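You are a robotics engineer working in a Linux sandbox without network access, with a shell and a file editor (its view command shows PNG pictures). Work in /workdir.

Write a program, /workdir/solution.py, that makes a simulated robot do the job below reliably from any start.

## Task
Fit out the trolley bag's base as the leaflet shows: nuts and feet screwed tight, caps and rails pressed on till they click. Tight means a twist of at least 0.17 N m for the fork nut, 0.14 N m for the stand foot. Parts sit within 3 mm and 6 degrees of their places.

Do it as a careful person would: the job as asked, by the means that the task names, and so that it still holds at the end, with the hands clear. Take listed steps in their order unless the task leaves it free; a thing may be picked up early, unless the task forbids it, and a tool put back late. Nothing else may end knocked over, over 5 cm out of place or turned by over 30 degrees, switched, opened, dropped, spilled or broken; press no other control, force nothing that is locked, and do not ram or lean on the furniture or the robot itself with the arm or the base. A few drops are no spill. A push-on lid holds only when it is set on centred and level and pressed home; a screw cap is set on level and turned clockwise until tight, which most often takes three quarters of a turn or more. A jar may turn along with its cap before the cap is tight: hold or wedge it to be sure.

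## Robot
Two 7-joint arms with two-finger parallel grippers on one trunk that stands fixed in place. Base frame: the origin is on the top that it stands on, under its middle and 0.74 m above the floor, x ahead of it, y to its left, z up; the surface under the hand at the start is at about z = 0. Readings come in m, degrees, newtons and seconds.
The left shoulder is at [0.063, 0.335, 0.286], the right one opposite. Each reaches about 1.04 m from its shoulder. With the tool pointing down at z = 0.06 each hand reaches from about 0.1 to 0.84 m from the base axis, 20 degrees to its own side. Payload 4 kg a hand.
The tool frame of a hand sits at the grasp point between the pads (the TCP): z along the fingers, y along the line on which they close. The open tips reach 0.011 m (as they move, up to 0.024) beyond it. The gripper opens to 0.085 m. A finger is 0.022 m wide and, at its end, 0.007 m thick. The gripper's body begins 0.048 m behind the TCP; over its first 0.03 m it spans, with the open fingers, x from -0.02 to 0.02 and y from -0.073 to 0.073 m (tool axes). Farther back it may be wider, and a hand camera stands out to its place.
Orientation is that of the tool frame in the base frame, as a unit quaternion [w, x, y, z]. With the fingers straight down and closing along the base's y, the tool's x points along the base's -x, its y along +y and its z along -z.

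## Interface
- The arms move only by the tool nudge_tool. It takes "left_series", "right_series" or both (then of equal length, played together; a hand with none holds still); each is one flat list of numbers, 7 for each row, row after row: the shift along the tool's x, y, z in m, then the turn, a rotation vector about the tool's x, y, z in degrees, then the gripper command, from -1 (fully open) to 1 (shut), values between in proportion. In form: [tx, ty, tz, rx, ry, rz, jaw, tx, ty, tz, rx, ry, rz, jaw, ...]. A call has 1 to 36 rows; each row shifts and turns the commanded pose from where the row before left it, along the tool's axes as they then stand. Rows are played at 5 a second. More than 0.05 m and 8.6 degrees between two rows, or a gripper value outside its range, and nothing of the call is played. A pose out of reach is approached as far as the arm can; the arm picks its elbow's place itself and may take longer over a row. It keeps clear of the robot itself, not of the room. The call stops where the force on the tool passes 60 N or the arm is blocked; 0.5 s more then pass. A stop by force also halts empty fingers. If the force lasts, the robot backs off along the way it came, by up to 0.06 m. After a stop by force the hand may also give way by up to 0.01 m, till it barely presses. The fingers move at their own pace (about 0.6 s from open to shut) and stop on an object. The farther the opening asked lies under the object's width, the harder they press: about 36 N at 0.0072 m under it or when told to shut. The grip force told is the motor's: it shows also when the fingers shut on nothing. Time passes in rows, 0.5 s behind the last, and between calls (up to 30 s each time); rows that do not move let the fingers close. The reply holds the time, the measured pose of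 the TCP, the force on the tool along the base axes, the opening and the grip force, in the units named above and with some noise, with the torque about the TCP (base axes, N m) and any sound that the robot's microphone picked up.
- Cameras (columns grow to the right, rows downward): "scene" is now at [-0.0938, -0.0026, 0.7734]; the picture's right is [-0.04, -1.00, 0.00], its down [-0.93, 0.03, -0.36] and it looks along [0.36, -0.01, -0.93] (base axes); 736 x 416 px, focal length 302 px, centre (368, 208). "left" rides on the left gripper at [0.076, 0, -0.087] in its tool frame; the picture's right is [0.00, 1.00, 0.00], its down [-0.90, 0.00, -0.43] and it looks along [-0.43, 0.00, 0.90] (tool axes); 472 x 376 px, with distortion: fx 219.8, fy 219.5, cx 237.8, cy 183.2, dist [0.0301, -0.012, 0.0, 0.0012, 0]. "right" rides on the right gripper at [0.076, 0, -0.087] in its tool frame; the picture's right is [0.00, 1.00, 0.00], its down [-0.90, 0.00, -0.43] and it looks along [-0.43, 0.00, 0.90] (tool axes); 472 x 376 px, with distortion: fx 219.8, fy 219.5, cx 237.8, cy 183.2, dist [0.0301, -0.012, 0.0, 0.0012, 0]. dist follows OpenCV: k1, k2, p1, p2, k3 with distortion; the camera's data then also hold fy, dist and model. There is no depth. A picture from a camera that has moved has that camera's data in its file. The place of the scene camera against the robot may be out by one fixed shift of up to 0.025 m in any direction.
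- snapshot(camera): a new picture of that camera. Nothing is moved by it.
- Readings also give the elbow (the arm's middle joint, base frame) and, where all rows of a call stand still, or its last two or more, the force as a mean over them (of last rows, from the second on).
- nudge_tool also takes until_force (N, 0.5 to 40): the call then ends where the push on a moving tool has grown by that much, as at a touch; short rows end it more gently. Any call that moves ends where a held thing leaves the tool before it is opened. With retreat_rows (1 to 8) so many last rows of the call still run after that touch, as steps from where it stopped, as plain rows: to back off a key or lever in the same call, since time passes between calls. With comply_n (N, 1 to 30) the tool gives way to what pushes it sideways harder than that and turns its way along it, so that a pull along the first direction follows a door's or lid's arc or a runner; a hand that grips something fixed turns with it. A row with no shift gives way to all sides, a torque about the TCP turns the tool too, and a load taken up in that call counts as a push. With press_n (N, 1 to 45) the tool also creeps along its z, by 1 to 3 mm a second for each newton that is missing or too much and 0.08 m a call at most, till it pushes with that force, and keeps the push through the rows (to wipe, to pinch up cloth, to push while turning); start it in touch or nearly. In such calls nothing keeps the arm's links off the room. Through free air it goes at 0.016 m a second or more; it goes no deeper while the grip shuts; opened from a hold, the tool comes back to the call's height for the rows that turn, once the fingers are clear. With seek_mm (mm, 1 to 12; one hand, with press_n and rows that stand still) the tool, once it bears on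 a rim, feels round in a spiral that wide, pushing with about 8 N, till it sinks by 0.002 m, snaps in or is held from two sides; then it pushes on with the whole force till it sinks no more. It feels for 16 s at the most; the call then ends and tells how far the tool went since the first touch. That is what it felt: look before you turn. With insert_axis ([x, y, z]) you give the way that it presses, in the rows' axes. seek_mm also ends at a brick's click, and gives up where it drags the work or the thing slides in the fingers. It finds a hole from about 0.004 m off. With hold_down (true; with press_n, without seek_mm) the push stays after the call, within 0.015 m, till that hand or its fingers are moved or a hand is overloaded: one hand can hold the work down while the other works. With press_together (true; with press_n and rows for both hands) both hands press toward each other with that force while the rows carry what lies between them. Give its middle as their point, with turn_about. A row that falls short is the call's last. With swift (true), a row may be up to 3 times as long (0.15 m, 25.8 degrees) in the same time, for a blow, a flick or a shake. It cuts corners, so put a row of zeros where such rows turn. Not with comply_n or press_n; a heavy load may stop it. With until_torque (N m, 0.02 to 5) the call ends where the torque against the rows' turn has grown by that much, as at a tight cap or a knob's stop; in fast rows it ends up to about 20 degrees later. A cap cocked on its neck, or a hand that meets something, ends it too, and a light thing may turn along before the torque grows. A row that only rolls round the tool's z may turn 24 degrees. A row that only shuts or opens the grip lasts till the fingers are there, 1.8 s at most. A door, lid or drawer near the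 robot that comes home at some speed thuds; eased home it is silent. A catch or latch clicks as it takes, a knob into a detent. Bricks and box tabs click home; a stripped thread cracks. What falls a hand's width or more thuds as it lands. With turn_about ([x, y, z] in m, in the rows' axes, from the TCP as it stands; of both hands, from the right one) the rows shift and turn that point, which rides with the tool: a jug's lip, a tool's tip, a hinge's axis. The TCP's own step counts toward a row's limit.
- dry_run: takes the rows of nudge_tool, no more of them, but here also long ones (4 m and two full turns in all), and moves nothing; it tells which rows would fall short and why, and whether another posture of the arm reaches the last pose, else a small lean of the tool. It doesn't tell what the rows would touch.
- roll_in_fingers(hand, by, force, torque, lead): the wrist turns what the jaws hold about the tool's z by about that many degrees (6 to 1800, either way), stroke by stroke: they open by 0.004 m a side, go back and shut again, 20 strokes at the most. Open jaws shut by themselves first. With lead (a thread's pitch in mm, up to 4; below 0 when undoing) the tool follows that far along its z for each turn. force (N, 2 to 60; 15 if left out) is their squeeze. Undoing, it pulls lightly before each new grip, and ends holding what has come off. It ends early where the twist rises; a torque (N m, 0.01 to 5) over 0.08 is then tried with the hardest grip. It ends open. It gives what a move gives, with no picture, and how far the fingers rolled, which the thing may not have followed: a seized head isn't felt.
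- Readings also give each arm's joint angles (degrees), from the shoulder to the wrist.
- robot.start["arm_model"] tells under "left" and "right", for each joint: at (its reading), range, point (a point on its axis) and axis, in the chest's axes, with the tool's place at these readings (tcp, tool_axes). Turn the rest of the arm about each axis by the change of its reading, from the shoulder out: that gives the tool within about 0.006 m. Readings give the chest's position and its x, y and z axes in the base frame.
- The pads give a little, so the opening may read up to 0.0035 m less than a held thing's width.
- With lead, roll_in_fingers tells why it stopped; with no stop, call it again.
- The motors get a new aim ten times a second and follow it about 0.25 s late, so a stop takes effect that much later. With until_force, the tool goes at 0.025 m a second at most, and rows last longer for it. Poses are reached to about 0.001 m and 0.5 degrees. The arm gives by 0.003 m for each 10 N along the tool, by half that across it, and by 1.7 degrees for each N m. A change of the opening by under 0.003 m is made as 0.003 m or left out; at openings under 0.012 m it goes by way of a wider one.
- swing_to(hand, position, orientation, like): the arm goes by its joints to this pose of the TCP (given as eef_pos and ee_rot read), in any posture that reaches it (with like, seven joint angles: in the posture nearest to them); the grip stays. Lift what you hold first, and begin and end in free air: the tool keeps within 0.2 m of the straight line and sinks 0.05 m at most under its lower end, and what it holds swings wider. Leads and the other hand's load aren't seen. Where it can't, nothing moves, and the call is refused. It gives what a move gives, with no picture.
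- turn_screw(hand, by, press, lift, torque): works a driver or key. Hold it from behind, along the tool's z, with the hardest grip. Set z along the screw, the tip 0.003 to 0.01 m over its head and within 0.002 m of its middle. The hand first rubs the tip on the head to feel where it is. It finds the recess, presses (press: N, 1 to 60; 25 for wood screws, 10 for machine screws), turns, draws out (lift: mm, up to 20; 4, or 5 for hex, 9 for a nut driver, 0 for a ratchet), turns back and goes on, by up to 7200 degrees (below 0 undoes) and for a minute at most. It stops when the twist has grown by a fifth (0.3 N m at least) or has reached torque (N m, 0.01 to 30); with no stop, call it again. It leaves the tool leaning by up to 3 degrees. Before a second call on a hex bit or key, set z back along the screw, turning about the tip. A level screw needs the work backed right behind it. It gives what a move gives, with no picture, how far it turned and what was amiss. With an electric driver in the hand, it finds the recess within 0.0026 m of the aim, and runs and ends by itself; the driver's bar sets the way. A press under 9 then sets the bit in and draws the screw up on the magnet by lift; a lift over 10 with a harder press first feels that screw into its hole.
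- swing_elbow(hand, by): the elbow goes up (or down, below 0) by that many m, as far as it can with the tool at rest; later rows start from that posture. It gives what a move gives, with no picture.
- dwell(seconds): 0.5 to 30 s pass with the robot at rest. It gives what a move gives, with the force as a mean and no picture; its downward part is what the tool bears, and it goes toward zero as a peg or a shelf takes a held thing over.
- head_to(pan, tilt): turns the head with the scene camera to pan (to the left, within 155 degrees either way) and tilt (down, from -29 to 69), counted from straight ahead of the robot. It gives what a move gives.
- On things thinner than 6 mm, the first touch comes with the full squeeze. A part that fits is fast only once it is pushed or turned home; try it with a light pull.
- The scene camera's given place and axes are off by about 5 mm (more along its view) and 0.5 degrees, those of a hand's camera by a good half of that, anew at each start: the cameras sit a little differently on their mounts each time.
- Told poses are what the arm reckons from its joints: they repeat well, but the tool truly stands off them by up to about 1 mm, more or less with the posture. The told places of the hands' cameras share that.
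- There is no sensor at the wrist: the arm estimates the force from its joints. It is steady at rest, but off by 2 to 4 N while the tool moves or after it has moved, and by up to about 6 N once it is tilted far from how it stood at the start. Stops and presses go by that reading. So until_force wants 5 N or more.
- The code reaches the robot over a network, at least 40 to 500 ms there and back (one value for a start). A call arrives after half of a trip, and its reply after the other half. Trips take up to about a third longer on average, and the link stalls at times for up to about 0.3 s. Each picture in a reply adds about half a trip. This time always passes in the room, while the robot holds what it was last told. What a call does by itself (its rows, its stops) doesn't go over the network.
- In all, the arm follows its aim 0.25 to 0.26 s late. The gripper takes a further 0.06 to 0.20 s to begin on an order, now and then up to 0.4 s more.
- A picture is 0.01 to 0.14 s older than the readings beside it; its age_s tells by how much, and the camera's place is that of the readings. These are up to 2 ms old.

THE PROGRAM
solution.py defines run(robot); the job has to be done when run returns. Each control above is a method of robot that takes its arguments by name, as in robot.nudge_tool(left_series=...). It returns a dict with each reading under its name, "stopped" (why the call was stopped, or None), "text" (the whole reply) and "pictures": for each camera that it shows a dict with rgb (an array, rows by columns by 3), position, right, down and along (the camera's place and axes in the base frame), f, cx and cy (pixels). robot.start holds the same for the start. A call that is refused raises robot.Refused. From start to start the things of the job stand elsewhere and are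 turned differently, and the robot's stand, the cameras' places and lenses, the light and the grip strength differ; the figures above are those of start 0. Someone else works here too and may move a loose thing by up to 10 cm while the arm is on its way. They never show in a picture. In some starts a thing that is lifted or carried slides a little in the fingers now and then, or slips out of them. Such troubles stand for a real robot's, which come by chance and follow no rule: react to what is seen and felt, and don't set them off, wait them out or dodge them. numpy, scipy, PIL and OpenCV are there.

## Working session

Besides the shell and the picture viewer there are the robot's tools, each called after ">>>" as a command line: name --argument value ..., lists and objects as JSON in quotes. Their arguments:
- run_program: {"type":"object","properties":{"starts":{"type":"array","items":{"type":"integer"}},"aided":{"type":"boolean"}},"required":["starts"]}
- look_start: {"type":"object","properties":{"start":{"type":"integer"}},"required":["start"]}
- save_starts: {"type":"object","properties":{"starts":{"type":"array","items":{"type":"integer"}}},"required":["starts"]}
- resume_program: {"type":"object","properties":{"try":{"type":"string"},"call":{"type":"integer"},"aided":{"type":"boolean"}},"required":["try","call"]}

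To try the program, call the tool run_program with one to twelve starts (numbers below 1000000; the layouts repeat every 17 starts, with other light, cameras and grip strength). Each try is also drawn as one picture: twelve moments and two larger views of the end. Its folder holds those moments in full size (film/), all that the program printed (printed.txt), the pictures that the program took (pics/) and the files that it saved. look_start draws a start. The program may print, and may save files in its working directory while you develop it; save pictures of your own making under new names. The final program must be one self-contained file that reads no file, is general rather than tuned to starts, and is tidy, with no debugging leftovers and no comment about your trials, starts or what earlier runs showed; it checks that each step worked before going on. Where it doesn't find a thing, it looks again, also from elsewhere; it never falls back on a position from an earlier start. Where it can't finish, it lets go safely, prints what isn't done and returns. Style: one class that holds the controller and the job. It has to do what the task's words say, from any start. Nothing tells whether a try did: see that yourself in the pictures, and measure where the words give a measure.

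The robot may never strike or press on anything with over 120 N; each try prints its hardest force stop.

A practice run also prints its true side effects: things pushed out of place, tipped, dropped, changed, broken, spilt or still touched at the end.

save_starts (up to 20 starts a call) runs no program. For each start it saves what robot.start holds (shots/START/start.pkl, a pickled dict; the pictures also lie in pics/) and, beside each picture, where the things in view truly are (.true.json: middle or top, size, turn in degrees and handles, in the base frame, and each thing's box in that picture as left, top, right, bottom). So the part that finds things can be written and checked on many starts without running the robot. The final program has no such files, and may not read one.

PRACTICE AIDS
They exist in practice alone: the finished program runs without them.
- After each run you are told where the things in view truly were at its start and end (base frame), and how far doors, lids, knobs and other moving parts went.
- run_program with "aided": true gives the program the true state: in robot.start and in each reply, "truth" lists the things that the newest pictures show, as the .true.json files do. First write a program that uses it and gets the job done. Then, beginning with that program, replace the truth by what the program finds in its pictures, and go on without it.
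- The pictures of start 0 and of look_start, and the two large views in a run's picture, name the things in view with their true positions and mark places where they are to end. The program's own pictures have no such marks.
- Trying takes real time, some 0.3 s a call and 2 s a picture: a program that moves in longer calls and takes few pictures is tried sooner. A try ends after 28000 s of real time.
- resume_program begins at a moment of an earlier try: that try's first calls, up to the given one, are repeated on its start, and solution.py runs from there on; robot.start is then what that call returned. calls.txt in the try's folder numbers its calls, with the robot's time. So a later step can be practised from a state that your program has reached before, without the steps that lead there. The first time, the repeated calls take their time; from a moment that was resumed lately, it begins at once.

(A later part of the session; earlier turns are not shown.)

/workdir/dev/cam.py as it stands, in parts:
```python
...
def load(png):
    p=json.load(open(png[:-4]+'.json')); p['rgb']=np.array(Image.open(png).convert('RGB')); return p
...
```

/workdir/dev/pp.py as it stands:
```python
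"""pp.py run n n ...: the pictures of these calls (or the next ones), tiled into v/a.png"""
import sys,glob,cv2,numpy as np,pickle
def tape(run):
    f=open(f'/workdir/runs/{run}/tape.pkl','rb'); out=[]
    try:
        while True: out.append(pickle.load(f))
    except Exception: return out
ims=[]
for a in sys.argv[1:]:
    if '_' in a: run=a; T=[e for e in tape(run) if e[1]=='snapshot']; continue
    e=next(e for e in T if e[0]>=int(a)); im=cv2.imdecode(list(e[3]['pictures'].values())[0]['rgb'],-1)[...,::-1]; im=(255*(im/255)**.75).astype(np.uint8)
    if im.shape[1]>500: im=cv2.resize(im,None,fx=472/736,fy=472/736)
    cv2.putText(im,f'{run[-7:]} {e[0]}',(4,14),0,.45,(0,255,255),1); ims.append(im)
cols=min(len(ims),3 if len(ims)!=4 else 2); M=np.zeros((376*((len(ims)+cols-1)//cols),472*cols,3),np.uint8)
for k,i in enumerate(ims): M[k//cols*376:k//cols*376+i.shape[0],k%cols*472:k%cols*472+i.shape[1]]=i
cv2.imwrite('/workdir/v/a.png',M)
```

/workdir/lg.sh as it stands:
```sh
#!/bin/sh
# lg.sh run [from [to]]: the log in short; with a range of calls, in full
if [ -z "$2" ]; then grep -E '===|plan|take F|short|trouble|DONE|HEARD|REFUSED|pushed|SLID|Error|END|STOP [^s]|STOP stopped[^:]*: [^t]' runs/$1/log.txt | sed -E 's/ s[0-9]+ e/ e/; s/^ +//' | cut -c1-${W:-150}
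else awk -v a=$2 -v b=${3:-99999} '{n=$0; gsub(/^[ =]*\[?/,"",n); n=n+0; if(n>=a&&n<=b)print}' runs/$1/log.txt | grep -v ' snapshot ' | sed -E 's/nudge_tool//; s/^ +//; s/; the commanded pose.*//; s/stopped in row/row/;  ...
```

```bash
cd /workdir && f() { W=190 ./lg.sh $1 $2 $3 | grep -v 'pan \|standoff\|held share'; }; f 020_start20 510 650 | cut -c1-175
```

```text
[510] confirm 0.0003 True
[510] DONE skid rail L true-est [-1.3  0.4  0.5] yaw90.0 tilt0
=== [510] t1486 cpu116 skid rail R try 1
[510] plan left skid rail[523 606   9]z0.02 s6561 e0.68 g1.1 cost15.6 lean7 w17 open33 rest [-0. -0. -1.]
511 t1490   l[322.7 263.3 148.5] l0 y-90 w30.0 F[ 0 -2  2]
512 t1491   l[322.8 263.3 148.4] l0 y-90 w50.1 F[ 0 -2  2]
513 t1494 swing_to  l[471.2 615.3 147.1] l7 y1 w50.1 F[-1 -3  2] dq48 off1
515 t1495   l[521.4 616.1 147.5] l7 y1 w50.1 F[-2 -2  2]
516 t1497   l[521.2 616.4  90.6] l7 y2 w50.1 F[-1  0  2]
[517] again left skid rail[523 606   8]z0.01 s3862 e0.70 g1.1 cost16.8 lean7 w17 open33 rest [-0. -0. -1.]
518 t1500   l[523.1 595.6  90.6] l7 y2 w32.8 F[ 0 -2  2]
519 t1503  {'until_force': 6} l[523.  603.3  35.2] l7 y2 w32.8 F[-3 -2  0]
520 t1504   l[523.2 603.   35.2] l7 y2 w17.1 F[-2 -2  0]
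521 t1506   l[522.5 602.4 161.5] l7 y2 w17.1 F[-1 -1 -1] H[-0.7 -0.6 -0.8]t89
[521] take True
522 t1507   l[522.4 602.1 211. ] l7 y2 w17.1 F[-2 -2  2] H[-0.3 -0.4 -1.2]t89
523 t1508   l[522.5 601.8 281.3] l7 y2 w17.1 F[ 1 -1  0] H[-0.1 -0.5 -0.9]t89
524 t1512 swing_to  l[420.1 299.9 299.9] l0 y-90 w17.1 F[ 0 -2  0] dq57 off3 H[-1.  -0.1 -1.5]t89
525 t1520 swing_to  l[ 435.1 -133.   157.9] l52 y-23 w16.8 F[ 0 -4 -2] dq109 off0 H[-0.1 -1.5 -0.2]t38
[526]   held [ 0.  -0.2  0.5] [-0.03  0.13 -0.04] true-est [-1.2  0.4 -0.6] yaw148.0 tilt38
527 t1521   l[ 435.1 -133.   158.1] l52 y-22 w16.8 F[ 0 -4 -2] H[-0.1 -1.4 -0.5]t38
528 t1523   l[ 435.3 -133.3   66.1] l52 y-23 w16.8 F[ 0 -3 -1] H[ 0.5 -0.3 -0.6]t38
529 t1524  {'until_force': 6} l[ 435.7 -133.6   42.5] l52 y-22 w16.8 F[-1 -2  0] H[ 0.6 -0.9 -0.8]t37
530 t1525   l[ 435.9 -133.3   41.3] l52 y-22 w28.8 F[ 0 -1  0]
531 t1526   l[ 395.5 -116.4   75.3] l52 y-22 w28.8 F[-1 -4 -2]
=== [531] t1526 cpu122 skid rail R try 2
[531] plan left skid rail[ 455 -142   17]z1.00 s0 e1.00 ginf cost8.0 lean0 w18 open34 rest None
532 t1528   l[ 395.3 -116.4  156.6] l52 y-22 w28.8 F[-1 -3 -1]
533 t1529   l[ 395.7 -116.3  156.9] l52 y-22 w50.1 F[-1 -2 -1]
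534 t1530   l[ 395.8 -116.9  163.9] l52 y-22 w50.1 F[-2 -2  0]
535 t1536 swing_to  l[ 420.2 -104.3  146.5] l0 y-30 w50.1 F[ 0 -1  1] dq104 off2
[536]   - skid rail[ 455 -142   17]z1.00 s0 e1.00 ginf
[536]   + skid rail[ 465 -148   18]z0.01 s1505 e0.69 g1.1 true-est [-1.1  0.9  0.4] yaw-157.0 tilt90
[536] take False
=== [536] t1536 cpu122 skid rail R try 3
[536] plan left skid rail[ 465 -148   18]z0.01 s1505 e0.69 g1.1 cost20.2 lean15 w17 open33 rest [-0. -0. -1.]
537 t1545   l[ 420.  -104.4  146.3] l0 y-30 w50.1 F[ 0 -1  1]
538 t1547 swing_to  l[ 432.2 -103.4  148.6] l15 y-30 w50.1 F[ 0 -2  1] dq16 off0
540 t1548   l[ 476.  -128.4  147.8] l15 y-30 w50.1 F[-3 -3  3]
541 t1549   l[ 476.  -129.6   96.9] l15 y-30 w50.1 F[-3 -2  2]
[542] again left skid rail[ 465 -147   18]z0.01 s4308 e0.74 g1.1 cost21.6 lean15 w17 open33 rest [-0. -0. -1.]
543 t1554   l[ 474.6 -129.2   97.8] l15 y-30 w32.8 F[-3 -2  1]
544 t1556  {'until_force': 6} l[ 467.7 -141.1   43.9] l15 y-30 w32.8 F[ 0 -1  2]
545 t1557   l[ 468.1 -141.1   44.6] l15 y-30 w17.1 F[ 0 -2  3]
546 t1559   l[ 467.9 -141.   160.9] l15 y-30 w17.1 F[ 0 -1  2] H[-0.1 -0.8  0.5]t89
[546] take True
547 t1560   l[ 468.7 -141.4  211.6] l15 y-30 w16.8 F[-1 -2  1] H[-0.5 -0.3  0.3]t89
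548 t1562   l[ 467.6 -141.1  280.7] l15 y-30 w16.8 F[-1 -2  0] H[ 0.1 -0.5  0.2]t89
549 t1567 swing_to  l[ 450.  -120.6  281. ] l52 y-75 w16.8 F[-1 -1  0] dq75 off2 H[-1.4 -0.6 -0.5]t38
550 t1568   l[ 449.9 -120.4  160.7] l52 y-75 w16.8 F[ 0 -1 -1] H[-1.4 -1.1  0.1]t38
[551]   held [-0.  -0.1 -0.1] [-0.02 -0.05  0.02] true-est [-1.5  0.1 -0.9] yaw124.0 tilt38
552 t1569   l[ 450.2 -120.3  161.2] l52 y-75 w16.8 F[ 0 -1 -1] H[-1.7 -0.5 -0.1]t38
553 t1571   l[ 450.2 -120.4   69.2] l52 y-75 w16.8 F[-2 -2  0] H[-1.7 -0.6 -0.2]t38
554 t1572  {'until_force': 6} l[ 449.9 -120.9   44.9] l52 y-75 w16.8 F[-1 -1  1] H[-1.3 -1.4 -0.1]t38
555 t1574   l[ 449.7 -121.    44.8] l52 y-75 w32.8 F[-1 -1  1]
556 t1575   l[438.6 -79.2  79.1] l52 y-75 w32.8 F[-2 -3  0]
=== [556] t1575 cpu134 skid rail R try 4
558 t1577   l[438.9 -78.9 158. ] l52 y-75 w32.8 F[ 0 -1  0]
559 t1578   l[438.4 -79.2 157.9] l52 y-75 w85.1 F[-1  0  0]
560 t1578   l[438.6 -78.6 170.8] l52 y-75 w85.1 F[-1 -1  1]
561 t1584 swing_to  l[ 498.2 -151.1  181.3] l0 y-150 w85.1 F[-1 -2  2] dq93 off1
[562]   - skid rail[ 455 -141   17]z1.00 s0 e1.00 ginf
[562]   + skid rail[ 459 -148   17]z0.00 s1573 e0.84 g1.3 true-est [-1.3  0.7  0.7] yaw160.0 tilt90
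563 t1588 swing_to  l[ 469.9 -183.   156.9] l20 y-150 w85.1 F[-2 -3  1] dq42 off1
[564] plan left skid rail[ 459 -147   17]z0.01 s1981 e0.80 g1.3 cost19.5 lean15 w17 open33 rest [-0. -0. -1.]
565 t1597   l[ 469.9 -182.9  156.6] l20 y-150 w50.4 F[-2 -3  1]
566 t1602 swing_to  l[ 464.8 -201.1  147.7] l15 y119 w50.4 F[-2 -2 -2] dq74 off1
568 t1603   l[ 440.2 -157.3  147.7] l15 y119 w50.4 F[-1 -3  0]
569 t1604   l[ 440.1 -157.3   97.4] l15 y119 w50.4 F[-1  0  1]
[570]   - skid rail[ 459 -147   17]z-0.00 s2153 e0.79 g1.3
[570]   + skid rail[ 459 -148   18]z-0.01 s3953 e0.77 g0.9 true-est [-1.   0.8  0.4] yaw160.0 tilt90
[570] again left skid rail[ 459 -148   18]z-0.01 s3953 e0.77 g0.9 cost19.8 lean15 w17 open33 rest [-0. -0. -1.]
571 t1609   l[ 440.5 -158.    97.3] l15 y119 w33.3 F[-2  0  0]
572 t1612  {'until_force': 6} l[ 453.2 -151.1   43.7] l15 y119 w33.3 F[-1 -2  1]
573 t1613   l[ 453.1 -151.2   44.1] l15 y119 w16.8 F[-1 -3  2]
574 t1614   l[ 452.8 -150.9  160.2] l15 y119 w16.8 F[-2 -3  0] H[ 0.5  0.8 -0.4]t90
[574] take True
[574] REFUSED swing_to it found no way there; nothing moved
575 t1616   l[ 452.6 -150.7  210.3] l15 y119 w16.8 F[-1 -2  0] H[ 0.5  0.5 -0.3]t90
[575] REFUSED swing_to it found no way there; nothing moved
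[575] REFUSED swing_to it found no way there; nothing moved
576 t1622 swing_to  l[ 450.1 -120.5  211.2] l52 y105 w16.8 F[-1 -3 -1] dq83 off2 H[ 0.3  1.1 -0.9]t37
577 t1623   l[ 450.4 -120.8  162. ] l52 y105 w17.1 F[ 0 -2  2] H[-0.5  1.9 -0.5]t37
[578]   held [0.  0.3 0.3] [0.05 0.48 0.1 ] true-est [-0.9  1.7 -0.8] yaw86.0 tilt37
579 t1624   l[ 449.9 -120.6  161.2] l52 y105 w17.1 F[ 0 -3  3] H[-0.   0.9 -1.2]t37
580 t1626   l[ 449.6 -120.9   70.2] l52 y105 w17.1 F[ 0 -2  0] H[-0.3  1.1 -1.4]t37
581 t1628  {'until_force': 6} l[ 450.  -120.6   45.5] l52 y105 w17.1 F[ 2 -4  3] H[ 0.1  1.3 -1.1]t37
582 t1630   l[ 449.7 -120.3   45.1] l52 y105 w32.8 F[ 2 -3  0]
583 t1631   l[438.7 -78.7  78.8] l52 y105 w32.8 F[-2 -2  2]
=== [583] t1631 cpu147 skid rail R try 5
[583] plan left skid rail[ 455 -141   17]z1.00 s0 e1.00 ginf cost3.7 lean0 w18 open34 rest None
584 t1633   l[438.9 -78.7 158.5] l52 y105 w32.8 F[-2 -3 -1]
585 t1634   l[439.1 -78.7 158.2] l52 y105 w50.1 F[-1 -2 -1]
586 t1635   l[439.2 -78.5 163.3] l52 y105 w50.1 F[ 0 -2 -2]
587 t1636   l[438.5 -78.4 213.2] l52 y105 w50.1 F[-1 -2  0]
588 t1641 swing_to  l[455.9 -91.1 196.2] l0 y89 w50.1 F[-2 -2  1] dq84 off2
589 t1642   l[456.3 -91.  146.5] l0 y89 w50.1 F[-1 -3  3]
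[590]   - skid rail[ 455 -141   17]z1.00 s0 e1.00 ginf
[590]   + skid rail[ 454 -149   18]z-0.00 s1760 e0.73 g1.1 true-est [-1.6  1.6  0.4] yaw93.0 tilt90
[590] take False
=== [590] t1642 cpu148 skid rail R try 6
[590] plan left skid rail[ 454 -149   18]z-0.00 s1760 e0.73 g1.1 cost17.7 lean7 w17 open33 rest [-0. -0. -1.]
591 t1648   l[455.9 -91.  146.6] l0 y89 w50.1 F[-2 -3  2]
592 t1649 swing_to  l[445.7 -98.2 148. ] l7 y87 w50.1 F[ 0 -1 -1] dq22 off0
594 t1651   l[ 443.  -148.1  146.8] l7 y87 w50.1 F[ 0 -1  1]
595 t1652   l[ 442.7 -148.3   98.8] l7 y87 w50.1 F[-1 -4  3]
[596] again left skid rail[ 453 -148   18]z0.01 s4396 e0.72 g1.1 cost19.1 lean7 w17 open33 rest [-0. -0. -1.]
597 t1656   l[ 442.7 -147.1  100.3] l7 y87 w32.8 F[ 0 -4  2]
598 t1658  {'until_force': 6} l[ 449.2 -147.8   45.1] l7 y87 w32.8 F[-2 -3  2]
599 t1659   l[ 449.4 -147.6   45.3] l7 y87 w16.8 F[-2 -3  2]
600 t1661   l[ 449.6 -147.3  161.8] l7 y87 w16.8 F[-1 -4  0] H[1.2 0.6 0.5]t90
[600] take True
[600] REFUSED swing_to it found no way there; nothing moved
[600] REFUSED swing_to it found no way there; nothing moved
[600] REFUSED swing_to it found no way there; nothing moved
601 t1663   l[ 449.  -147.   210.5] l7 y87 w16.8 F[-3 -3 -1] H[0.5 0.4 0.3]t90
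[601] REFUSED swing_to it found no way there; nothing moved
[601] REFUSED swing_to it found no way there; nothing moved
[601] REFUSED swing_to it found no way there; nothing moved
[601] REFUSED swing_to it found no way there; nothing moved
602 t1664   l[ 449.1 -147.2  281.2] l7 y87 w16.8 F[-1 -3  0] H[ 0.6  0.5 -0.1]t90
[602] REFUSED swing_to it found no way there; nothing moved
[602] REFUSED swing_to it found no way there; nothing moved
603 t1671 swing_to  l[ 435.5 -133.6  277.5] l52 y157 w16.8 F[ 0 -3 -2] dq105 off2 H[-1.   0.4  0.5]t38
604 t1673   l[ 435.  -133.9  157.9] l52 y157 w16.8 F[-2 -3 -3] H[-1.1  0.3 -0.3]t38
[605]   held [-0.   0.2  0. ] [ 0.03 -0.16  0.01] true-est [0.1 1.2 0.1] yaw149.0 tilt38
606 t1674   l[ 435.2 -133.7  157.8] l52 y157 w16.8 F[-2 -3 -3] H[-0.9  0.1 -0.5]t38
607 t1677   l[ 435.5 -133.6   66.8] l52 y157 w16.8 F[ 0 -3 -1] H[-2.  -0.1 -0.2]t38
608 t1678  {'until_force': 6} l[ 435.7 -133.2   41.5] l52 y158 w16.8 F[-1 -3 -3] H[-1.3 -0.3 -0.4]t38
609 t1679   l[ 435.7 -133.3   41.6] l52 y158 w28.8 F[-1 -3 -2]
610 t1682   l[ 395.8 -116.7   75.3] l52 y158 w28.8 F[-2 -3 -2]
=== [610] t1682 cpu156 skid rail R try 7
[610] plan left skid rail[ 455 -141   17]z1.00 s0 e1.00 ginf cost6.6 lean0 w18 open34 rest None
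611 t1684   l[ 396.5 -116.4  156.7] l52 y158 w28.8 F[-1 -3 -1]
612 t1685   l[ 396.5 -116.4  156.7] l52 y158 w50.1 F[-1 -3 -1]
613 t1686   l[ 396.3 -116.7  162.8] l52 y158 w50.1 F[-2 -3 -1]
614 t1687   l[ 396.5 -116.9  213.8] l52 y158 w50.1 F[-1 -2 -2]
615 t1692 swing_to  l[ 419.4 -103.9  196.1] l0 y151 w50.1 F[-2 -4  2] dq70 off2
616 t1693   l[ 419.3 -103.5  146.4] l0 y151 w50.1 F[-1 -3  2]
[617]   - skid rail[ 455 -141   17]z1.00 s0 e1.00 ginf
[617]   + skid rail[ 463 -144   17]z0.01 s1867 e0.68 g1.1 true-est [-1.3  1.4  0.6] yaw-165.0 tilt90
[617] take False
=== [617] t1693 cpu156 skid rail R try 8
619 t1694   l[ 419.3 -103.5  146.4] l0 y151 w84.8 F[ 0 -3  2]
620 t1697 swing_to  l[ 520.7 -166.1  180.6] l0 y180 w84.8 F[-1  0  1] dq43 off0
[621] plan left skid rail[ 463 -143   17]z0.00 s1847 e0.82 g1.1 cost18.9 lean15 w17 open33 rest [-0. -0. -1.]
622 t1707   l[ 520.7 -166.   180.9] l0 y180 w50.1 F[-2  0  1]
623 t1710 swing_to  l[ 517.7 -148.8  148.2] l15 y150 w50.1 F[-1 -4  3] dq40 off3
625 t1711   l[ 472.9 -124.8  148. ] l15 y150 w50.1 F[-1 -2  3]
626 t1712   l[ 474.6 -124.2   96.9] l15 y150 w50.1 F[ 0 -1  4]
[627] again left skid rail[ 463 -143   17]z0.00 s4293 e0.79 g1.1 cost19.8 lean15 w17 open33 rest [-0. -0. -1.]
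628 t1716   l[ 474.2 -124.1   96.8] l15 y150 w32.8 F[-1  0  3]
629 t1719  {'until_force': 6} l[ 466.5 -136.7   43. ] l15 y150 w32.8 F[ 0 -3  3]
630 t1720   l[ 466.8 -136.8   43.3] l15 y150 w16.8 F[ 0 -2  2]
631 t1722   l[ 466.6 -136.9  159.9] l15 y150 w16.8 F[-2 -1  1] H[ 0.8  0.9 -1.4]t90
[631] take True
632 t1724 swing_to  l[ 459.9 -178.4  138.5] l17 y147 w0.0 F[-1  0  3] dq18 off83 H[-39.7  13.2  96.3]t0 HEARD: THUD STOP stopped: the held thing left the tool
[632] trouble the skid rail slipped out of the fingers
=== [632] t1724 cpu168 skid rail R try 9
[633]   + grab handle[ 472 -170   24]z-1.00 s136 e0.72 g3.7 true-est [-105.4  161.     2.1] yaw-94.0 tilt0
634 t1726   l[ 459.6 -177.7  150.8] l17 y147 w0.0 F[ 1 -2  0]
635 t1728   l[ 459.7 -178.2  150.4] l17 y147 w85.1 F[ 0 -2  0]
636 t1730 swing_to  l[ 521.  -145.4  181.7] l0 y180 w85.1 F[-1 -2  0] dq39 off1
[637]   - grab handle[ 472 -170   24]z-1.00 s136 e0.72 g3.7
[637]   + skid rail[ 477 -178    8]z1.00 s847 e0.86 g1.2 true-est [-0.8  1.8  0.7] yaw88.0 tilt0
[637] plan None
[637] trouble no skid rail can be taken
=== [637] t1730 cpu171 skid rail R try 10
[638]   + grab handle[ 471 -170   24]z-1.00 s189 e0.65 g3.7 true-est [-103.5  161.4    2.1] yaw-94.0 tilt0
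639 t1735 swing_to  l[ 520.5 -185.6  180.4] l0 y180 w85.1 F[-2 -1  0] dq17 off1
[640]   - grab handle[ 471 -170   24]z-1.00 s189 e0.65 g3.7
[640]   + skid rail[ 477 -177    8]z1.00 s978 e0.93 g1.2 true-est [-1.   1.1  0.6] yaw88.0 tilt0
[640] plan None
[640] trouble no skid rail can be taken
=== [640] t1735 cpu174 grab handle L try 1
[640] plan right grab handle[367  -9  25]z1.00 s9042 e0.75 g1.0 cost2.4 lean1 w20 open36 rest None
641 t1738   r[ 270.3 -580.   330.3] l0 y150 w50.1 F[-1 -1  0]
642 t1745 swing_to  l[270.4 580.2 329.7] l0 y30 w85.1 F[ 1 -2  3] dq121 off8
643 t1750 swing_to  r[317.9  -5.2 146.7] l1 y176 w50.1 F[ 1 -1  0] dq96 off0
645 t1751   r[368.5  -9.3 147. ] l1 y176 w50.1 F[ 1 -1 -1]
646 t1753   r[368.   -8.7 105.7] l1 y176 w50.1 F[ 0 -2 -1]
[647] again right grab handle[366  -9  26]z1.00 s8784 e0.82 g1.0 cost2.3 lean1 w20 open36 rest None
648 t1754   r[366.1  -9.7 105.8] l1 y177 w36.1 F[0 0 0]
649 t1757  {'until_force': 6} r[366.2  -9.3  51. ] l1 y177 w36.1 F[-1 -1  0]
650 t1758   r[366.2  -9.3  51. ] l1 y177 w19.9 F[-1 -1  0]
```

```bash
cd /workdir && cat lay.py | head -20; ls shots | tr '\n' ' '; ls runs | tr '\n' ' '; ls runs/020_start30; python3 - <<'E'
import json,glob
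for s in range(17):
    T={}
    for f in glob.glob(f'shots/{s}/pics/*.true.json'):
        d=json.load(open(f))
        d=d if isinstance(d,list) else d.get('things',d)
        for t in d: T[(t['name'],tuple(t.get('centre',t.get('top'))))]=t
    print(s,' '.join(f"{n.split()[-2][0]}{n.split()[-1]}{[int(v*1000) for v in c]}t{t.get('tilt')}" for (n,c),t in T.items() if (c[2]<0.012 or (t.get('tilt') not in (0,None) and not any(k in n for k in('wheel','axle')))) and len(n.split())>1))
E
```

```text
import json,pickle
SH={'fork nut':'nut','grab handle':'hand','handle cap':'hcap','skid rail':'rail','stand foot':'foot','wheel fork':'fork'}
for s in range(17):
    th={}
    for c in ['scene','left','right']:
        for t in json.load(open(f'shots/{s}/pics/000_{c}.true.json'))['things']:
            th[(t['name'],tuple(t['centre']))]=t
    w=[k[1] for k in th if 'wheel' in k[0] and 'fork' not in k[0]]
    print(s,'wheels',[(round(a[0]*100),round(a[1]*100)) for a in w],' '.join(f"{SH[k[0]]}({k[1][0]*100:.0f},{k[1][1]*100:.0f}{',T%d'%th[k]['tilt'] if th[k]['tilt']>2 else ''})" for k in sorted(th) if k[0] in SH), set(k[0] for k in th if k[0] not in SH)-{'axle cap','axle pin','trolley wheel'} or '')
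0 1 10 11 12 13 14 15 16 2 3 4 5 6 7 8 9 002_start1 003_start0 004_start0 005_start0 006_start0 007_start0 008_start0 008_start17 009_start0 010_start0 011_start0 012_start0 013_start0 014_start10 014_start11 014_start12 014_start13 014_start15 014_start16 014_start2 014_start3 014_start4 014_start5 014_start6 014_start8 015_start0 015_start1 015_start7 016_start0 016_start1 016_start10 016_start14 016_start16 016_start2 016_start3 016_start5 016_start6 016_start7 016_start8 016_start9 017_start0 018_start0 018_start1 018_start2 018_start3 018_start5 018_start6 019_start0 019_start1 019_start10 019_start14 019_start2 019_start3 019_start5 019_start6 019_start7 019_start9 020_start18 020_start20 020_start21 020_start25 020_start26 020_start27 020_start28 020_start29 020_start30 020_start31 020_start32 020_start33 calls.txt
film
film.png
log.txt
pics
printed.txt
solution.py
start.pkl
state_107.pkl
state_131.pkl
state_151.pkl
state_170.pkl
state_195.pkl
state_220.pkl
state_25.pkl
state_256.pkl
state_293.pkl
state_316.pkl
state_333.pkl
state_356.pkl
state_378.pkl
state_45.pkl
state_453.pkl
state_527.pkl
state_533.pkl
state_563.pkl
state_565.pkl
state_640.pkl
state_646.pkl
state_66.pkl
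state_667.pkl
state_672.pkl
state_691.pkl
state_713.pkl
state_735.pkl
state_753.pkl
state_89.pkl
tape.pkl
0 fnut[61, 93, 8]t0 srail[349, 311, 16]t9
1 fnut[127, 207, 8]t0 srail[374, 308, 16]t14
2 ghandle[368, -463, 26]t8 fnut[57, 94, 8]t0 sfoot[295, 364, 16]t93 hcap[119, 184, 7]t0
3 fnut[131, -143, 8]t0 srail[522, 605, 9]t90
4 ghandle[324, -228, 23]t11 fnut[12, 405, 8]t0 fnut[6, -120, 8]t0 hcap[55, -138, 7]t0
5 ghandle[287, -386, 23]t7 fnut[166, 402, 12]t44 srail[512, 389, 16]t10 fnut[102, -250, 8]t0
6 fnut[160, -289, 12]t90
7 fnut[186, -431, 8]t0 srail[309, 403, 17]t11
8 ghandle[377, -271, 25]t7 fnut[151, 299, 8]t0 sfoot[132, 373, 16]t93 hcap[231, 512, 8]t90 fnut[134, -212, 8]t0
9 ghandle[407, -375, 24]t8 hcap[133, 188, 7]t0 fnut[125, -248, 8]t0
10 ghandle[469, -377, 24]t7 srail[351, 406, 17]t10 hcap[158, 285, 8]t86
11 fnut[162, -384, 8]t0
12 fnut[17, 410, 8]t0 srail[458, 449, 17]t11 fnut[97, -203, 8]t0
13 srail[342, 325, 9]t90
14 fnut[117, -98, 8]t0
15 fnut[80, 237, 8]t0 srail[305, 453, 17]t11 hcap[9, -220, 7]t0
16 ghandle[391, -334, 24]t6 hcap[114, 246, 8]t86 fnut[108, -264, 12]t90 hcap[63, -256, 7]t0
```

```bash
cd /workdir && f() { W=170 ./lg.sh $1 $2 $3 | grep -v 'pan \|standoff\|held share'; }; f 020_start33 105 183; python3 dev/pp.py 020_start33 109 112 122 126 133 158
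```

```text
[105] confirm 0.0003 True
[105] DONE fork nut L true-est [ 0.6 -0.6  0. ] yaw135.0 tilt0
=== [105] t415 cpu31 fork nut R try 1
[105] plan left fork nut[ 107 -264   13]z0.03 s576 e0.65 g1.6 cost18.1 lean43 w25 open33 rest [-0. -0. -1.]
106 t420   l[245.9 176.7 148.2] l0 y113 w41.3 F[-2  0  0]
107 t421   l[245.8 176.8 148. ] l0 y113 w50.5 F[-1  0 -1]
108 t426 swing_to  l[ 167.9 -220.5  147.1] l43 y83 w50.5 F[ 0  0 -1] dq83 off3
110 t427   l[ 162.1 -270.2  147.6] l43 y83 w50.5 F[-1  1  0]
111 t429   l[ 162.2 -270.9   71.2] l43 y83 w50.5 F[-2  2  0]
[112]   - stand foot[ 140 -124   41]z1.00 s1589 e0.77 g1.4
[112]   - fork nut[ 105 -265   12]z0.03 s396 e0.76 g1.6
[112]   - handle cap[  63 -256    7]z1.00 s352 e0.74 g1.6
[112]   + stand foot[ 140 -124   40]z1.00 s4703 e0.71 g0.9 true-est [0.4 0.  0.2] yaw-169.0 tilt0
[112]   + fork nut[ 109 -264   13]z-0.00 s1059 e0.72 g0.8 true-est [-0.5  0.1 -0.6] yaw89.0 tilt90
[112]   + handle cap[  63 -256    7]z1.00 s820 e0.67 g0.9 true-est [ 51.2 502.1   0.7] yaw79.0 tilt86
[112] again None
[112] take False
=== [112] t429 cpu37 fork nut R try 2
[112] plan left fork nut[ 109 -264   13]z-0.00 s1059 e0.72 g0.8 cost13.8 lean30 w25 open37 rest [1. 0. 0.]
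113 t436   l[ 163.2 -270.6  147.4] l43 y83 w50.5 F[-2  1  1]
114 t437   l[ 162.9 -270.7  147.3] l43 y83 w50.5 F[-2  1  0]
115 t438   l[ 162.7 -270.1  197.7] l43 y83 w50.5 F[-2  0 -1]
116 t443 swing_to  l[ 109.3 -181.2  209.1] l30 y88 w50.5 F[ 0  0 -1] dq86 off2
117 t444   l[ 108.8 -181.5  159.8] l30 y88 w50.5 F[ 0  0 -1]
119 t446   l[ 107.4 -224.2  158.7] l30 y88 w50.5 F[ 0  0 -1]
120 t447   l[ 107.  -224.3   81.4] l30 y88 w50.5 F[ 0  0 -2]
[121]   - fork nut[ 109 -264   13]z-0.00 s1059 e0.72 g0.8
[121]   + fork nut[ 110 -263   12]z-0.00 s573 e0.46 g0.8 true-est [-2.3 -1.1 -0.4] yaw89.0 tilt90
[121] again left fork nut[ 110 -263   12]z-0.00 s573 e0.46 g0.8 cost12.3 lean21 w25 open41 rest [1. 0. 0.]
122 t450   l[ 124.1 -240.1   86.6] l21 y102 w41.3 F[-1  0 -1]
123 t453  {'until_force': 6} l[ 112.6 -255.9   34.9] l21 y102 w41.3 F[0 1 0]
124 t454   l[ 113.  -257.4   40. ] l21 y102 w18.7 F[1 1 7]
125 t456   l[ 112.6 -257.4   40.2] l21 y102 w40.8 F[0 0 0]
126 t458   l[ 123.8 -239.3   86.6] l21 y102 w40.8 F[ 0  0 -2]
[126] take False
=== [126] t458 cpu43 fork nut R try 3
[126] plan left fork nut[ 110 -263   12]z-0.00 s573 e0.46 ginf cost12.7 lean30 w25 open37 rest [1. 0. 0.]
127 t463   l[ 124.6 -239.3  156.3] l21 y102 w40.8 F[0 0 0]
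128 t464   l[ 124.5 -239.4  156.2] l21 y102 w50.0 F[0 0 0]
129 t465   l[ 123.7 -239.2  205.5] l21 y102 w50.0 F[ 0 -1 -1]
130 t466   l[ 124.1 -239.5  276. ] l21 y102 w50.0 F[-1  0 -1]
131 t471 swing_to  l[420.1 300.5 300.4] l0 y-90 w50.0 F[ 0  0 -1] dq80 off3
132 t478 swing_to  l[  90.6 -182.   159.3] l30 y-78 w50.0 F[0 0 0] dq123 off6
[133]   - fork nut[ 110 -263   12]z-0.00 s573 e0.46 ginf
[133]   + fork nut[ 100 -283   12]z0.03 s124 e0.74 g1.2 true-est [ 4.5  1.5 -0.4] yaw99.0 tilt90
[133] take False
=== [133] t478 cpu47 fork nut R try 4
135 t481   r[ 269.8 -580.5  330.3] l0 y150 w85.3 F[ 0 -1 -2]
136 t488 swing_to  l[269.9 580.2 330.2] l0 y30 w50.0 F[ 0 -1  0] dq134 off9
137 t491 swing_to  r[ 449.2 -363.1  180.7] l0 y-150 w85.3 F[ 1 -1  1] dq35 off0
[138] plan left fork nut[ 100 -283   12]z0.03 s124 e0.74 g1.2 cost29.9 lean25 w25 open37 rest [-0. -0. -1.]
139 t494   l[270.1 580.  329.9] l0 y30 w50.0 F[ 0 -1  0]
140 t497 swing_to  r[ 269.1 -579.6  330.1] l0 y150 w85.3 F[0 0 0] dq40 off6
141 t508 swing_to  l[ 128.3 -212.9  155.8] l25 y96 w50.0 F[ 0  0 -2] dq196 off4
143 t509   l[ 132.8 -261.3  155.6] l25 y96 w50.0 F[-1  0 -1]
144 t511   l[ 133.1 -261.2   81.2] l25 y96 w50.0 F[-1  1 -1]
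[145]   - fork nut[ 100 -284   12]z0.03 s318 e0.71 g1.2
[145]   + fork nut[ 105 -283   13]z-0.00 s1126 e0.81 g0.8 true-est [ 0.5  0.6 -0.7] yaw99.0 tilt90
[145] again None
[145] take False
=== [145] t511 cpu51 fork nut R try 5
[145] plan None
[145] trouble no fork nut can be taken
146 t522   l[ 133.1 -261.2   81.9] l25 y96 w58.0 F[-1  1 -1]
147 t523   l[ 150.6 -245.5  131. ] l25 y96 w58.0 F[ 0  0 -1]
=== [147] t523 cpu60 fork nut R try 6
149 t525   l[ 150.9 -245.3  154.6] l25 y96 w58.0 F[-1  0  0]
150 t526   l[ 150.9 -245.4  154.5] l25 y96 w84.8 F[-1  0  0]
151 t528 swing_to  l[ 257.5 -231.4  164.9] l20 y120 w84.8 F[-1  0 -1] dq28 off2
[152]   + fork nut[  99 -285   12]z0.00 s287 e0.54 g1.3 true-est [ 6.3  3.3 -0.4] yaw99.0 tilt90
[152] plan left fork nut[  99 -285   12]z0.00 s287 e0.54 g1.3 cost23.9 lean45 w25 open37 rest [1. 0. 0.]
153 t534   l[ 257.  -231.6  165.1] l20 y120 w50.0 F[-1  0 -1]
154 t536 swing_to  l[ 138.2 -219.4  147.3] l45 y108 w50.0 F[ 0  0 -2] dq29 off1
156 t538   l[ 153.4 -267.   146.6] l45 y108 w50.0 F[ 0  0 -1]
157 t540   l[ 152.9 -266.5   65.6] l45 y108 w50.0 F[ 0  0 -2]
[158]   - fork nut[  99 -285   12]z0.00 s287 e0.54 g1.3
[158]   + fork nut[ 101 -282   12]z0.03 s462 e0.49 g0.8 true-est [ 3.5  0.  -0.4] yaw99.0 tilt90
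[158] again None
[158] take False
=== [158] t540 cpu65 fork nut R try 7
[158] plan None
[158] trouble no fork nut can be taken
159 t549   l[ 153.2 -266.7   65.9] l45 y108 w58.0 F[0 0 0]
160 t550   l[ 190.5 -254.9  104.9] l45 y108 w58.0 F[-1  0  0]
=== [160] t550 cpu73 fork nut R try 8
162 t552   l[ 190.8 -255.2  146.7] l45 y108 w58.0 F[-1  2 -2]
163 t553   l[ 190.6 -255.2  146.6] l45 y108 w84.8 F[-1  1 -1]
164 t556 swing_to  l[ 288.2 -219.8  189.9] l0 y120 w84.8 F[0 0 0] dq46 off2
[165]   + axle pin[ 271 -219   27]z0.00 s601 e0.63 g1.2 true-est [-1.3  0.   0.2] yaw0.0 tilt90
166 t560 swing_to  l[ 120.1 -195.4  156.3] l20 y150 w84.8 F[-1  0  0] dq38 off3
[167]   + fork nut[ 104 -283   13]z-0.00 s477 e0.88 g1.2 true-est [ 0.7  1.1 -0.5] yaw99.0 tilt90
168 t568 swing_to  l[269.9 580.5 330.6] l0 y30 w84.8 F[0 0 0] dq129 off7
169 t572 swing_to  r[  -0.  -435.9  175.7] l35 y150 w85.3 F[-1 -3  2] dq71 off5
[170] plan None
[170] trouble no fork nut can be taken
=== [170] t572 cpu83 fork nut R try 9
172 t589 swing_to  r[ 172.9 -261.8  175.1] l35 y-90 w85.3 F[ 2 -2  0] dq128 off1
[173]   + fork nut[ 100 -284   12]z-0.00 s271 e0.65 g1.2 true-est [ 5.1  1.8 -0.5] yaw99.0 tilt90
[173] plan left fork nut[ 100 -284   12]z-0.00 s271 e0.65 g1.2 cost22.0 lean45 w16 open24 rest [1. 0. 0.]
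174 t596   l[270.1 580.3 330.4] l0 y30 w50.0 F[0 0 0]
175 t600 swing_to  r[ 270.2 -580.2  330.1] l0 y150 w85.3 F[1 0 0] dq61 off8
176 t604 swing_to  l[419.7 299.4 300. ] l0 y-0 w50.0 F[-1  1  0] dq46 off3
177 t607 swing_to  l[349.6  50.  299.9] l0 y-90 w50.0 F[-1  1  0] dq51 off1
178 t614 swing_to  l[  94.3 -208.8  147.3] l45 y143 w50.0 F[ 0 -1 -1] dq112 off2
180 t615   l[ 134.3 -239.4  146.7] l45 y143 w50.0 F[ 0  0 -1]
181 t617   l[ 134.  -238.9   68.6] l45 y143 w50.0 F[ 0 -1 -2]
[182]   - fork nut[ 100 -284   12]z-0.00 s271 e0.65 g1.2
[182]   + fork nut[ 104 -284   12]z0.10 s696 e0.67 g0.8 true-est [1.3 1.9 0.2] yaw99.0 tilt90
[182] again None
[182] take False
=== [182] t617 cpu91 fork nut R try 10
[182] plan None
[182] trouble no fork nut can be taken
183 t627   l[ 134.  -239.1   68.1] l45 y143 w58.0 F[-1 -2  0]
```

View /workdir/v/a.png

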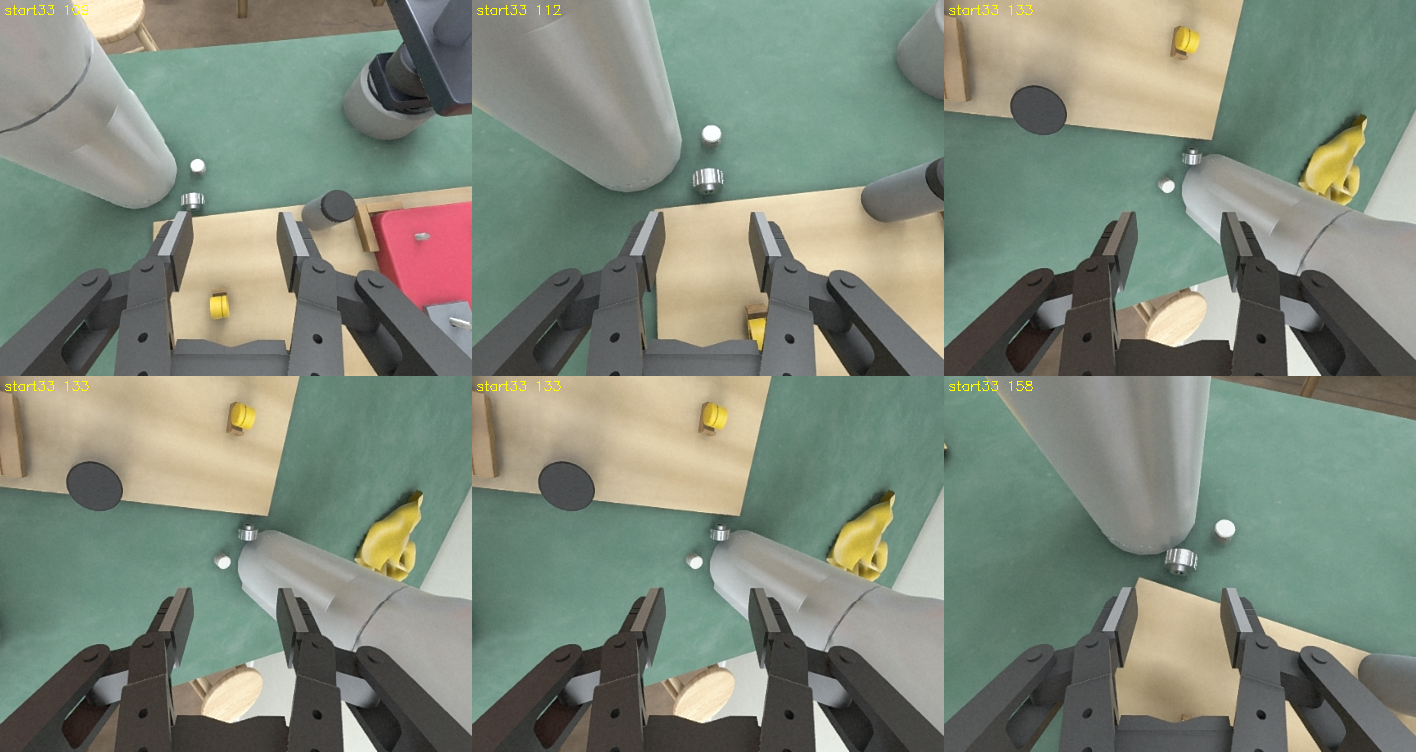

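```bash
cd /workdir && f() { W=160 ./lg.sh $1 $2 $3 | grep -v 'pan \|standoff\|held share'; }; f 020_start20 341 364 | grep -v '^\[.*  [+-] '; echo; f 020_start29 45 56; echo;  f 020_start29 406 420; echo; f 020_start25 320 336
```

```text
[341] confirm 0.0004 True
[341] DONE stand foot L true-est [ 0.2 -0.   0. ] yaw21.0 tilt0
=== [341] t1056 cpu62 stand foot R try 1
[341] plan left stand foot[109 475  15]z-0.06 s4179 e0.67 g1.5 cost11.5 lean48 w31 open47 rest [-0. -0. -1.]
342 t1059   l[269.8 580.  330. ] l0 y30 w50.1 F[-2 -2  1]
343 t1065 swing_to  r[ 269.7 -580.3  329.9] l0 y150 w47.3 F[ 1 -1  2] dq120 off7
344 t1070 swing_to  l[ 58.1 538.2 145.6] l48 y77 w50.1 F[-1 -3 -2] dq89 off3
346 t1072   l[ 46.6 488.8 145.7] l48 y77 w50.1 F[-1 -2 -2]
347 t1073   l[ 47.2 488.9  63.8] l48 y77 w50.1 F[ 0 -1 -1]
[348] again left stand foot[108 475  15]z-0.04 s2670 e0.65 g0.9 cost11.4 lean48 w31 open47 rest [-0. -0. -1.]
349 t1077   l[ 46.4 488.8  63.9] l48 y77 w46.8 F[ 0 -1  0]
350 t1079  {'until_force': 6} l[ 85.5 479.8  27.4] l48 y77 w46.8 F[-1 -1 -2]
351 t1080   l[ 85.7 479.8  27.2] l48 y77 w31.1 F[-1 -2 -2]
352 t1082   l[ 86.2 479.4 152.4] l48 y76 w31.1 F[-1 -1 -4] H[-1.   0.2 -0.1]t93
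[352] take True
353 t1084   l[ 85.6 479.8 203.1] l48 y76 w31.1 F[-2 -4 -3] H[-1.1 -0.3 -0.5]t93
354 t1085   l[ 86.4 479.7 273. ] l47 y77 w31.1 F[ 0 -2 -2] H[-1.3 -0.3 -0.5]t93
[354] REFUSED swing_to it found no way there; nothing moved
[354] REFUSED swing_to it found no way there; nothing moved
[354] trouble the left hand finds no clear way
[354] REFUSED swing_to it found no way there; nothing moved
[354] REFUSED swing_to it found no way there; nothing moved
[354] REFUSED swing_to it found no way there; nothing moved
[354] REFUSED swing_to it found no way there; nothing moved
355 t1101  {'until_force': 6} l[ 86.9 479.3  91.5] l48 y76 w31.1 F[ 0 -3 -1] H[-1.1  0.3  0.2]t93
356 t1104  {'until_force': 6} l[ 87.2 479.6  27.2] l48 y76 w31.1 F[-1 -2  0] H[-1.2 -0.  -0.2]t93
357 t1105   l[ 86.  479.1  26. ] l48 y76 w42.8 F[ 0 -2 -1]
358 t1107   l[ 46.4 488.7  63.7] l48 y76 w42.8 F[ 1  0 -3]
359 t1108   l[ 46.5 488.7  63.5] l48 y76 w50.7 F[ 1 -1 -3]
360 t1109   l[  7.  498.3 101.4] l47 y77 w50.7 F[ 0 -2 -2]
=== [360] t1109 cpu74 stand foot R try 2
[360] plan left stand foot[110 474  31]z1.00 s0 e1.00 ginf cost5.7 lean23 w31 open47 rest [-0. -0. -1.]
361 t1111   l[  7.2 498.6 145.1] l47 y77 w50.7 F[ 0 -3 -4]
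362 t1112   l[  7.3 498.6 145.3] l48 y77 w50.7 F[ 0 -3 -3]
363 t1115 swing_to  l[ 67.  510.7 147.8] l22 y-14 w50.7 F[-1 -1  2] dq54 off2
[364] take False
=== [364] t1115 cpu76 stand foot R try 3
[364] plan left stand foot[110 476  16]z-0.05 s1849 e0.71 g1.0 cost10.4 lean48 w31 open47 rest [-0. -0. -1.]

[45] confirm -0.0001 True
[45] DONE wheel fork L true-est [0.1 0.5 0.5] yaw-90.0 tilt0
=== [45] t141 cpu36 wheel fork R try 1
[45] plan left wheel fork[389 305  32]z1.00 s8876 e0.68 g1.5 cost1.7 lean1 w38 open54 rest None
46 t142   l[270.3 580.3 329.9] l0 y30 w54.5 F[ 2 -1 -1]
47 t143   r[305.4 177.3 145.1] l2 y-90 w54.5 F[ 1  1 -1]
48 t149 swing_to  r[ 269.9 -580.1  330.5] l0 y150 w54.5 F[2 2 0] dq106 off8
49 t154 swing_to  l[412.  354.5 144.7] l1 y-90 w54.5 F[1 0 0] dq72 off1
[50]   - axle cap[217 380  26]z-0.00 s997 e0.80 g1.5
51 t156   l[412.2 304.4 145.6] l1 y-90 w54.5 F[ 2 -1 -1]
52 t158   l[412.5 304.5 106.5] l1 y-90 w54.5 F[ 1 -1  0]
[53]   - wheel[405 235  37]z-0.00 s3034 e0.94 g1.6
[53]   - wheel fork[387 305  33]z1.00 s5257 e0.78 g1.5
[53]   - skid rail[458 449  17]z0.99 s3576 e0.83 g2.5
[53]   - skid rail[390 365  17]z1.00 s1991 e0.77 g1.5
[53]   + wheel[405 235  37]z-0.00 s9336 e0.93 g0.9 true-est [-0.3  0.4 -0. ] yaw-46.0 tilt90
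[53]   + wheel fork[387 305  33]z1.00 s11645 e0.77 g0.8 true-est [-0.1  0.2 -0.1] yaw-90.0 tilt0
[53]   + skid rail[460 448  16]z-0.03 s7451 e0.65 g1.0 true-est [-1.8  1.   0.7] yaw-105.0 tilt11
[53]   + skid rail[390 365  17]z1.00 s3895 e0.83 g0.9 true-est [ 0.1 -0.1  1.2] yaw-90.0 tilt0
[53]   + axle pin[475 170   6]z-0.09 s1395 e0.59 g1.0 true-est [-204.5  188.2   20.7] yaw-180.0 tilt90
[53] again left wheel fork[387 305  33]z1.00 s11645 e0.77 g0.8 cost2.3 lean0 w38 open54 rest None
54 t164   l[410.8 304.6 107.5] l0 y-90 w54.5 F[ 1 -1 -1]
55 t166  {'until_force': 6} l[410.3 305.2  52.4] l0 y-90 w54.5 F[ 0 -1 -1]
56 t168   l[410.4 305.2  52.8] l0 y-90 w37.9 F[ 0 -1 -1]

[406] confirm 0.0000 True
[406] DONE stand foot L true-est [-0.6  0.9  0. ] yaw3.0 tilt0
=== [406] t1193 cpu102 stand foot R try 1
[406] plan right stand foot[207 436  41]z1.00 s5904 e0.70 g0.7 cost5.7 lean15 w31 open47 rest [-0. -0. -1.]
407 t1197   r[175.1 177.9 148.1] l1 y-130 w49.7 F[ 0  2 -1]
408 t1204 swing_to  r[259.2 421.5 148.6] l15 y3 w49.7 F[ 1  1 -1] dq129 off2
410 t1205   r[209.8 418.9 148.9] l15 y3 w49.7 F[ 3  0 -1]
411 t1206   r[209.4 419.4 114.5] l15 y3 w49.7 F[ 0  2 -1]
[412] again right stand foot[207 435  40]z1.00 s3530 e0.77 g0.7 cost4.7 lean15 w31 open47 rest [-0. -0. -1.]
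413 t1209   r[208.2 418.5 114. ] l15 y3 w46.8 F[ 0  2 -2]
414 t1212  {'until_force': 6} r[207.7 432.7  60.4] l15 y4 w46.8 F[0 0 0]
415 t1214   r[207.7 432.5  60.3] l15 y3 w31.7 F[ 0  0 -1]
[415] take True
[415] trouble the right hand finds no clear way
416 t1216  {'until_force': 6} r[207.9 433.2  60.5] l15 y3 w31.7 F[ 1  0 -1] H[ 0.9 -0.6  0.5]t0 STOP row 2: touch
417 t1217   r[206.9 432.2  60.2] l15 y3 w43.2 F[ 1  0 -1]
418 t1218   r[208.8 418.5 113.6] l15 y3 w43.2 F[ 0  0 -1]
419 t1219   r[208.5 418.7 113.2] l15 y3 w51.1 F[ 0  1 -1]
420 t1220   r[210.2 405.  166.9] l15 y3 w51.1 F[-1  0  0]
=== [420] t1220 cpu106 stand foot R try 2
[420] plan right stand foot[208 436  40]z1.00 s0 e1.00 ginf cost2.9 lean15 w31 open47 rest [-0. -0. -1.]

[320] confirm 0.0004 True
[320] DONE stand foot L true-est [-0.9  0.9  0. ] yaw165.0 tilt0
=== [320] t1178 cpu71 stand foot R try 1
[320] plan None
[320] trouble no stand foot can be taken
=== [320] t1178 cpu73 stand foot R try 2
322 t1183   r[225.7 228.1 147.3] l1 y-74 w85.0 F[ 0  1 -1]
323 t1186 swing_to  r[155.8 338.3 175.1] l35 y-120 w85.0 F[-1  2  0] dq37 off2
[324]   + stand foot[133 372  16]z-0.05 s2093 e0.66 g1.1 true-est [-0.9  0.9  0.1] yaw-90.0 tilt93
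[324]   + skid rail[130 363   9]z-1.00 s362 e0.47 g1.0 true-est [265.3 123.7   9.3] yaw133.0 tilt0
[324] plan None
[324] trouble no stand foot can be taken
=== [324] t1186 cpu75 stand foot R try 3
326 t1191 swing_to  r[175.6 338.8 175.1] l35 y-120 w85.0 F[0 2 0] dq3 off2
[327]   + stand foot[133 372  16]z-0.05 s1793 e0.72 g1.1 true-est [-0.8  0.6  0.3] yaw-90.0 tilt93
[327]   + skid rail[130 364   9]z-1.00 s213 e0.49 g1.1 
[327] plan None
[327] trouble no stand foot can be taken
=== [327] t1191 cpu77 stand foot R try 4
329 t1197 swing_to  r[223.3 326.8 190. ] l0 y-60 w85.0 F[-1  1  0] dq38 off2
[330]   + stand foot[146 373  28]z-0.23 s925 e0.67 g1.4 true-est [-13.7  -0.4 -12.4] yaw-90.0 tilt93
331 t1200 swing_to  r[295.1 399.  164.5] l20 y-60 w85.0 F[0 2 1] dq16 off3
[332] plan left stand foot[146 373  28]z-0.23 s925 e0.67 g1.4 cost27.7 lean51 w32 open38 rest [-0. -0. -1.]
333 t1204   l[270.3 580.  329.9] l0 y30 w50.0 F[-1  1  0]
334 t1210 swing_to  r[ 269.5 -580.   329.2] l0 y150 w85.0 F[0 3 1] dq80 off6
335 t1214 swing_to  l[124.3 456.2 161.7] l51 y83 w50.0 F[-2  1  0] dq63 off3
[336]   - stand foot[146 373  28]z-0.23 s925 e0.67 g1.4
[336]   + stand foot[132 373  16]z-0.05 s2311 e0.68 g1.1 true-est [0.1 0.5 0.5] yaw-90.0 tilt93
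[336]   + handle cap[130 285   8]z0.00 s147 e1.00 g1.3 true-est [101.3 226.7  -0.2] yaw175.0 tilt90
[336] take False
=== [336] t1214 cpu81 stand foot R try 5
[336] plan left stand foot[132 373  16]z-0.05 s2311 e0.68 g1.1 cost10.5 lean34 w32 open48 rest [1.   0.   0.05]
```

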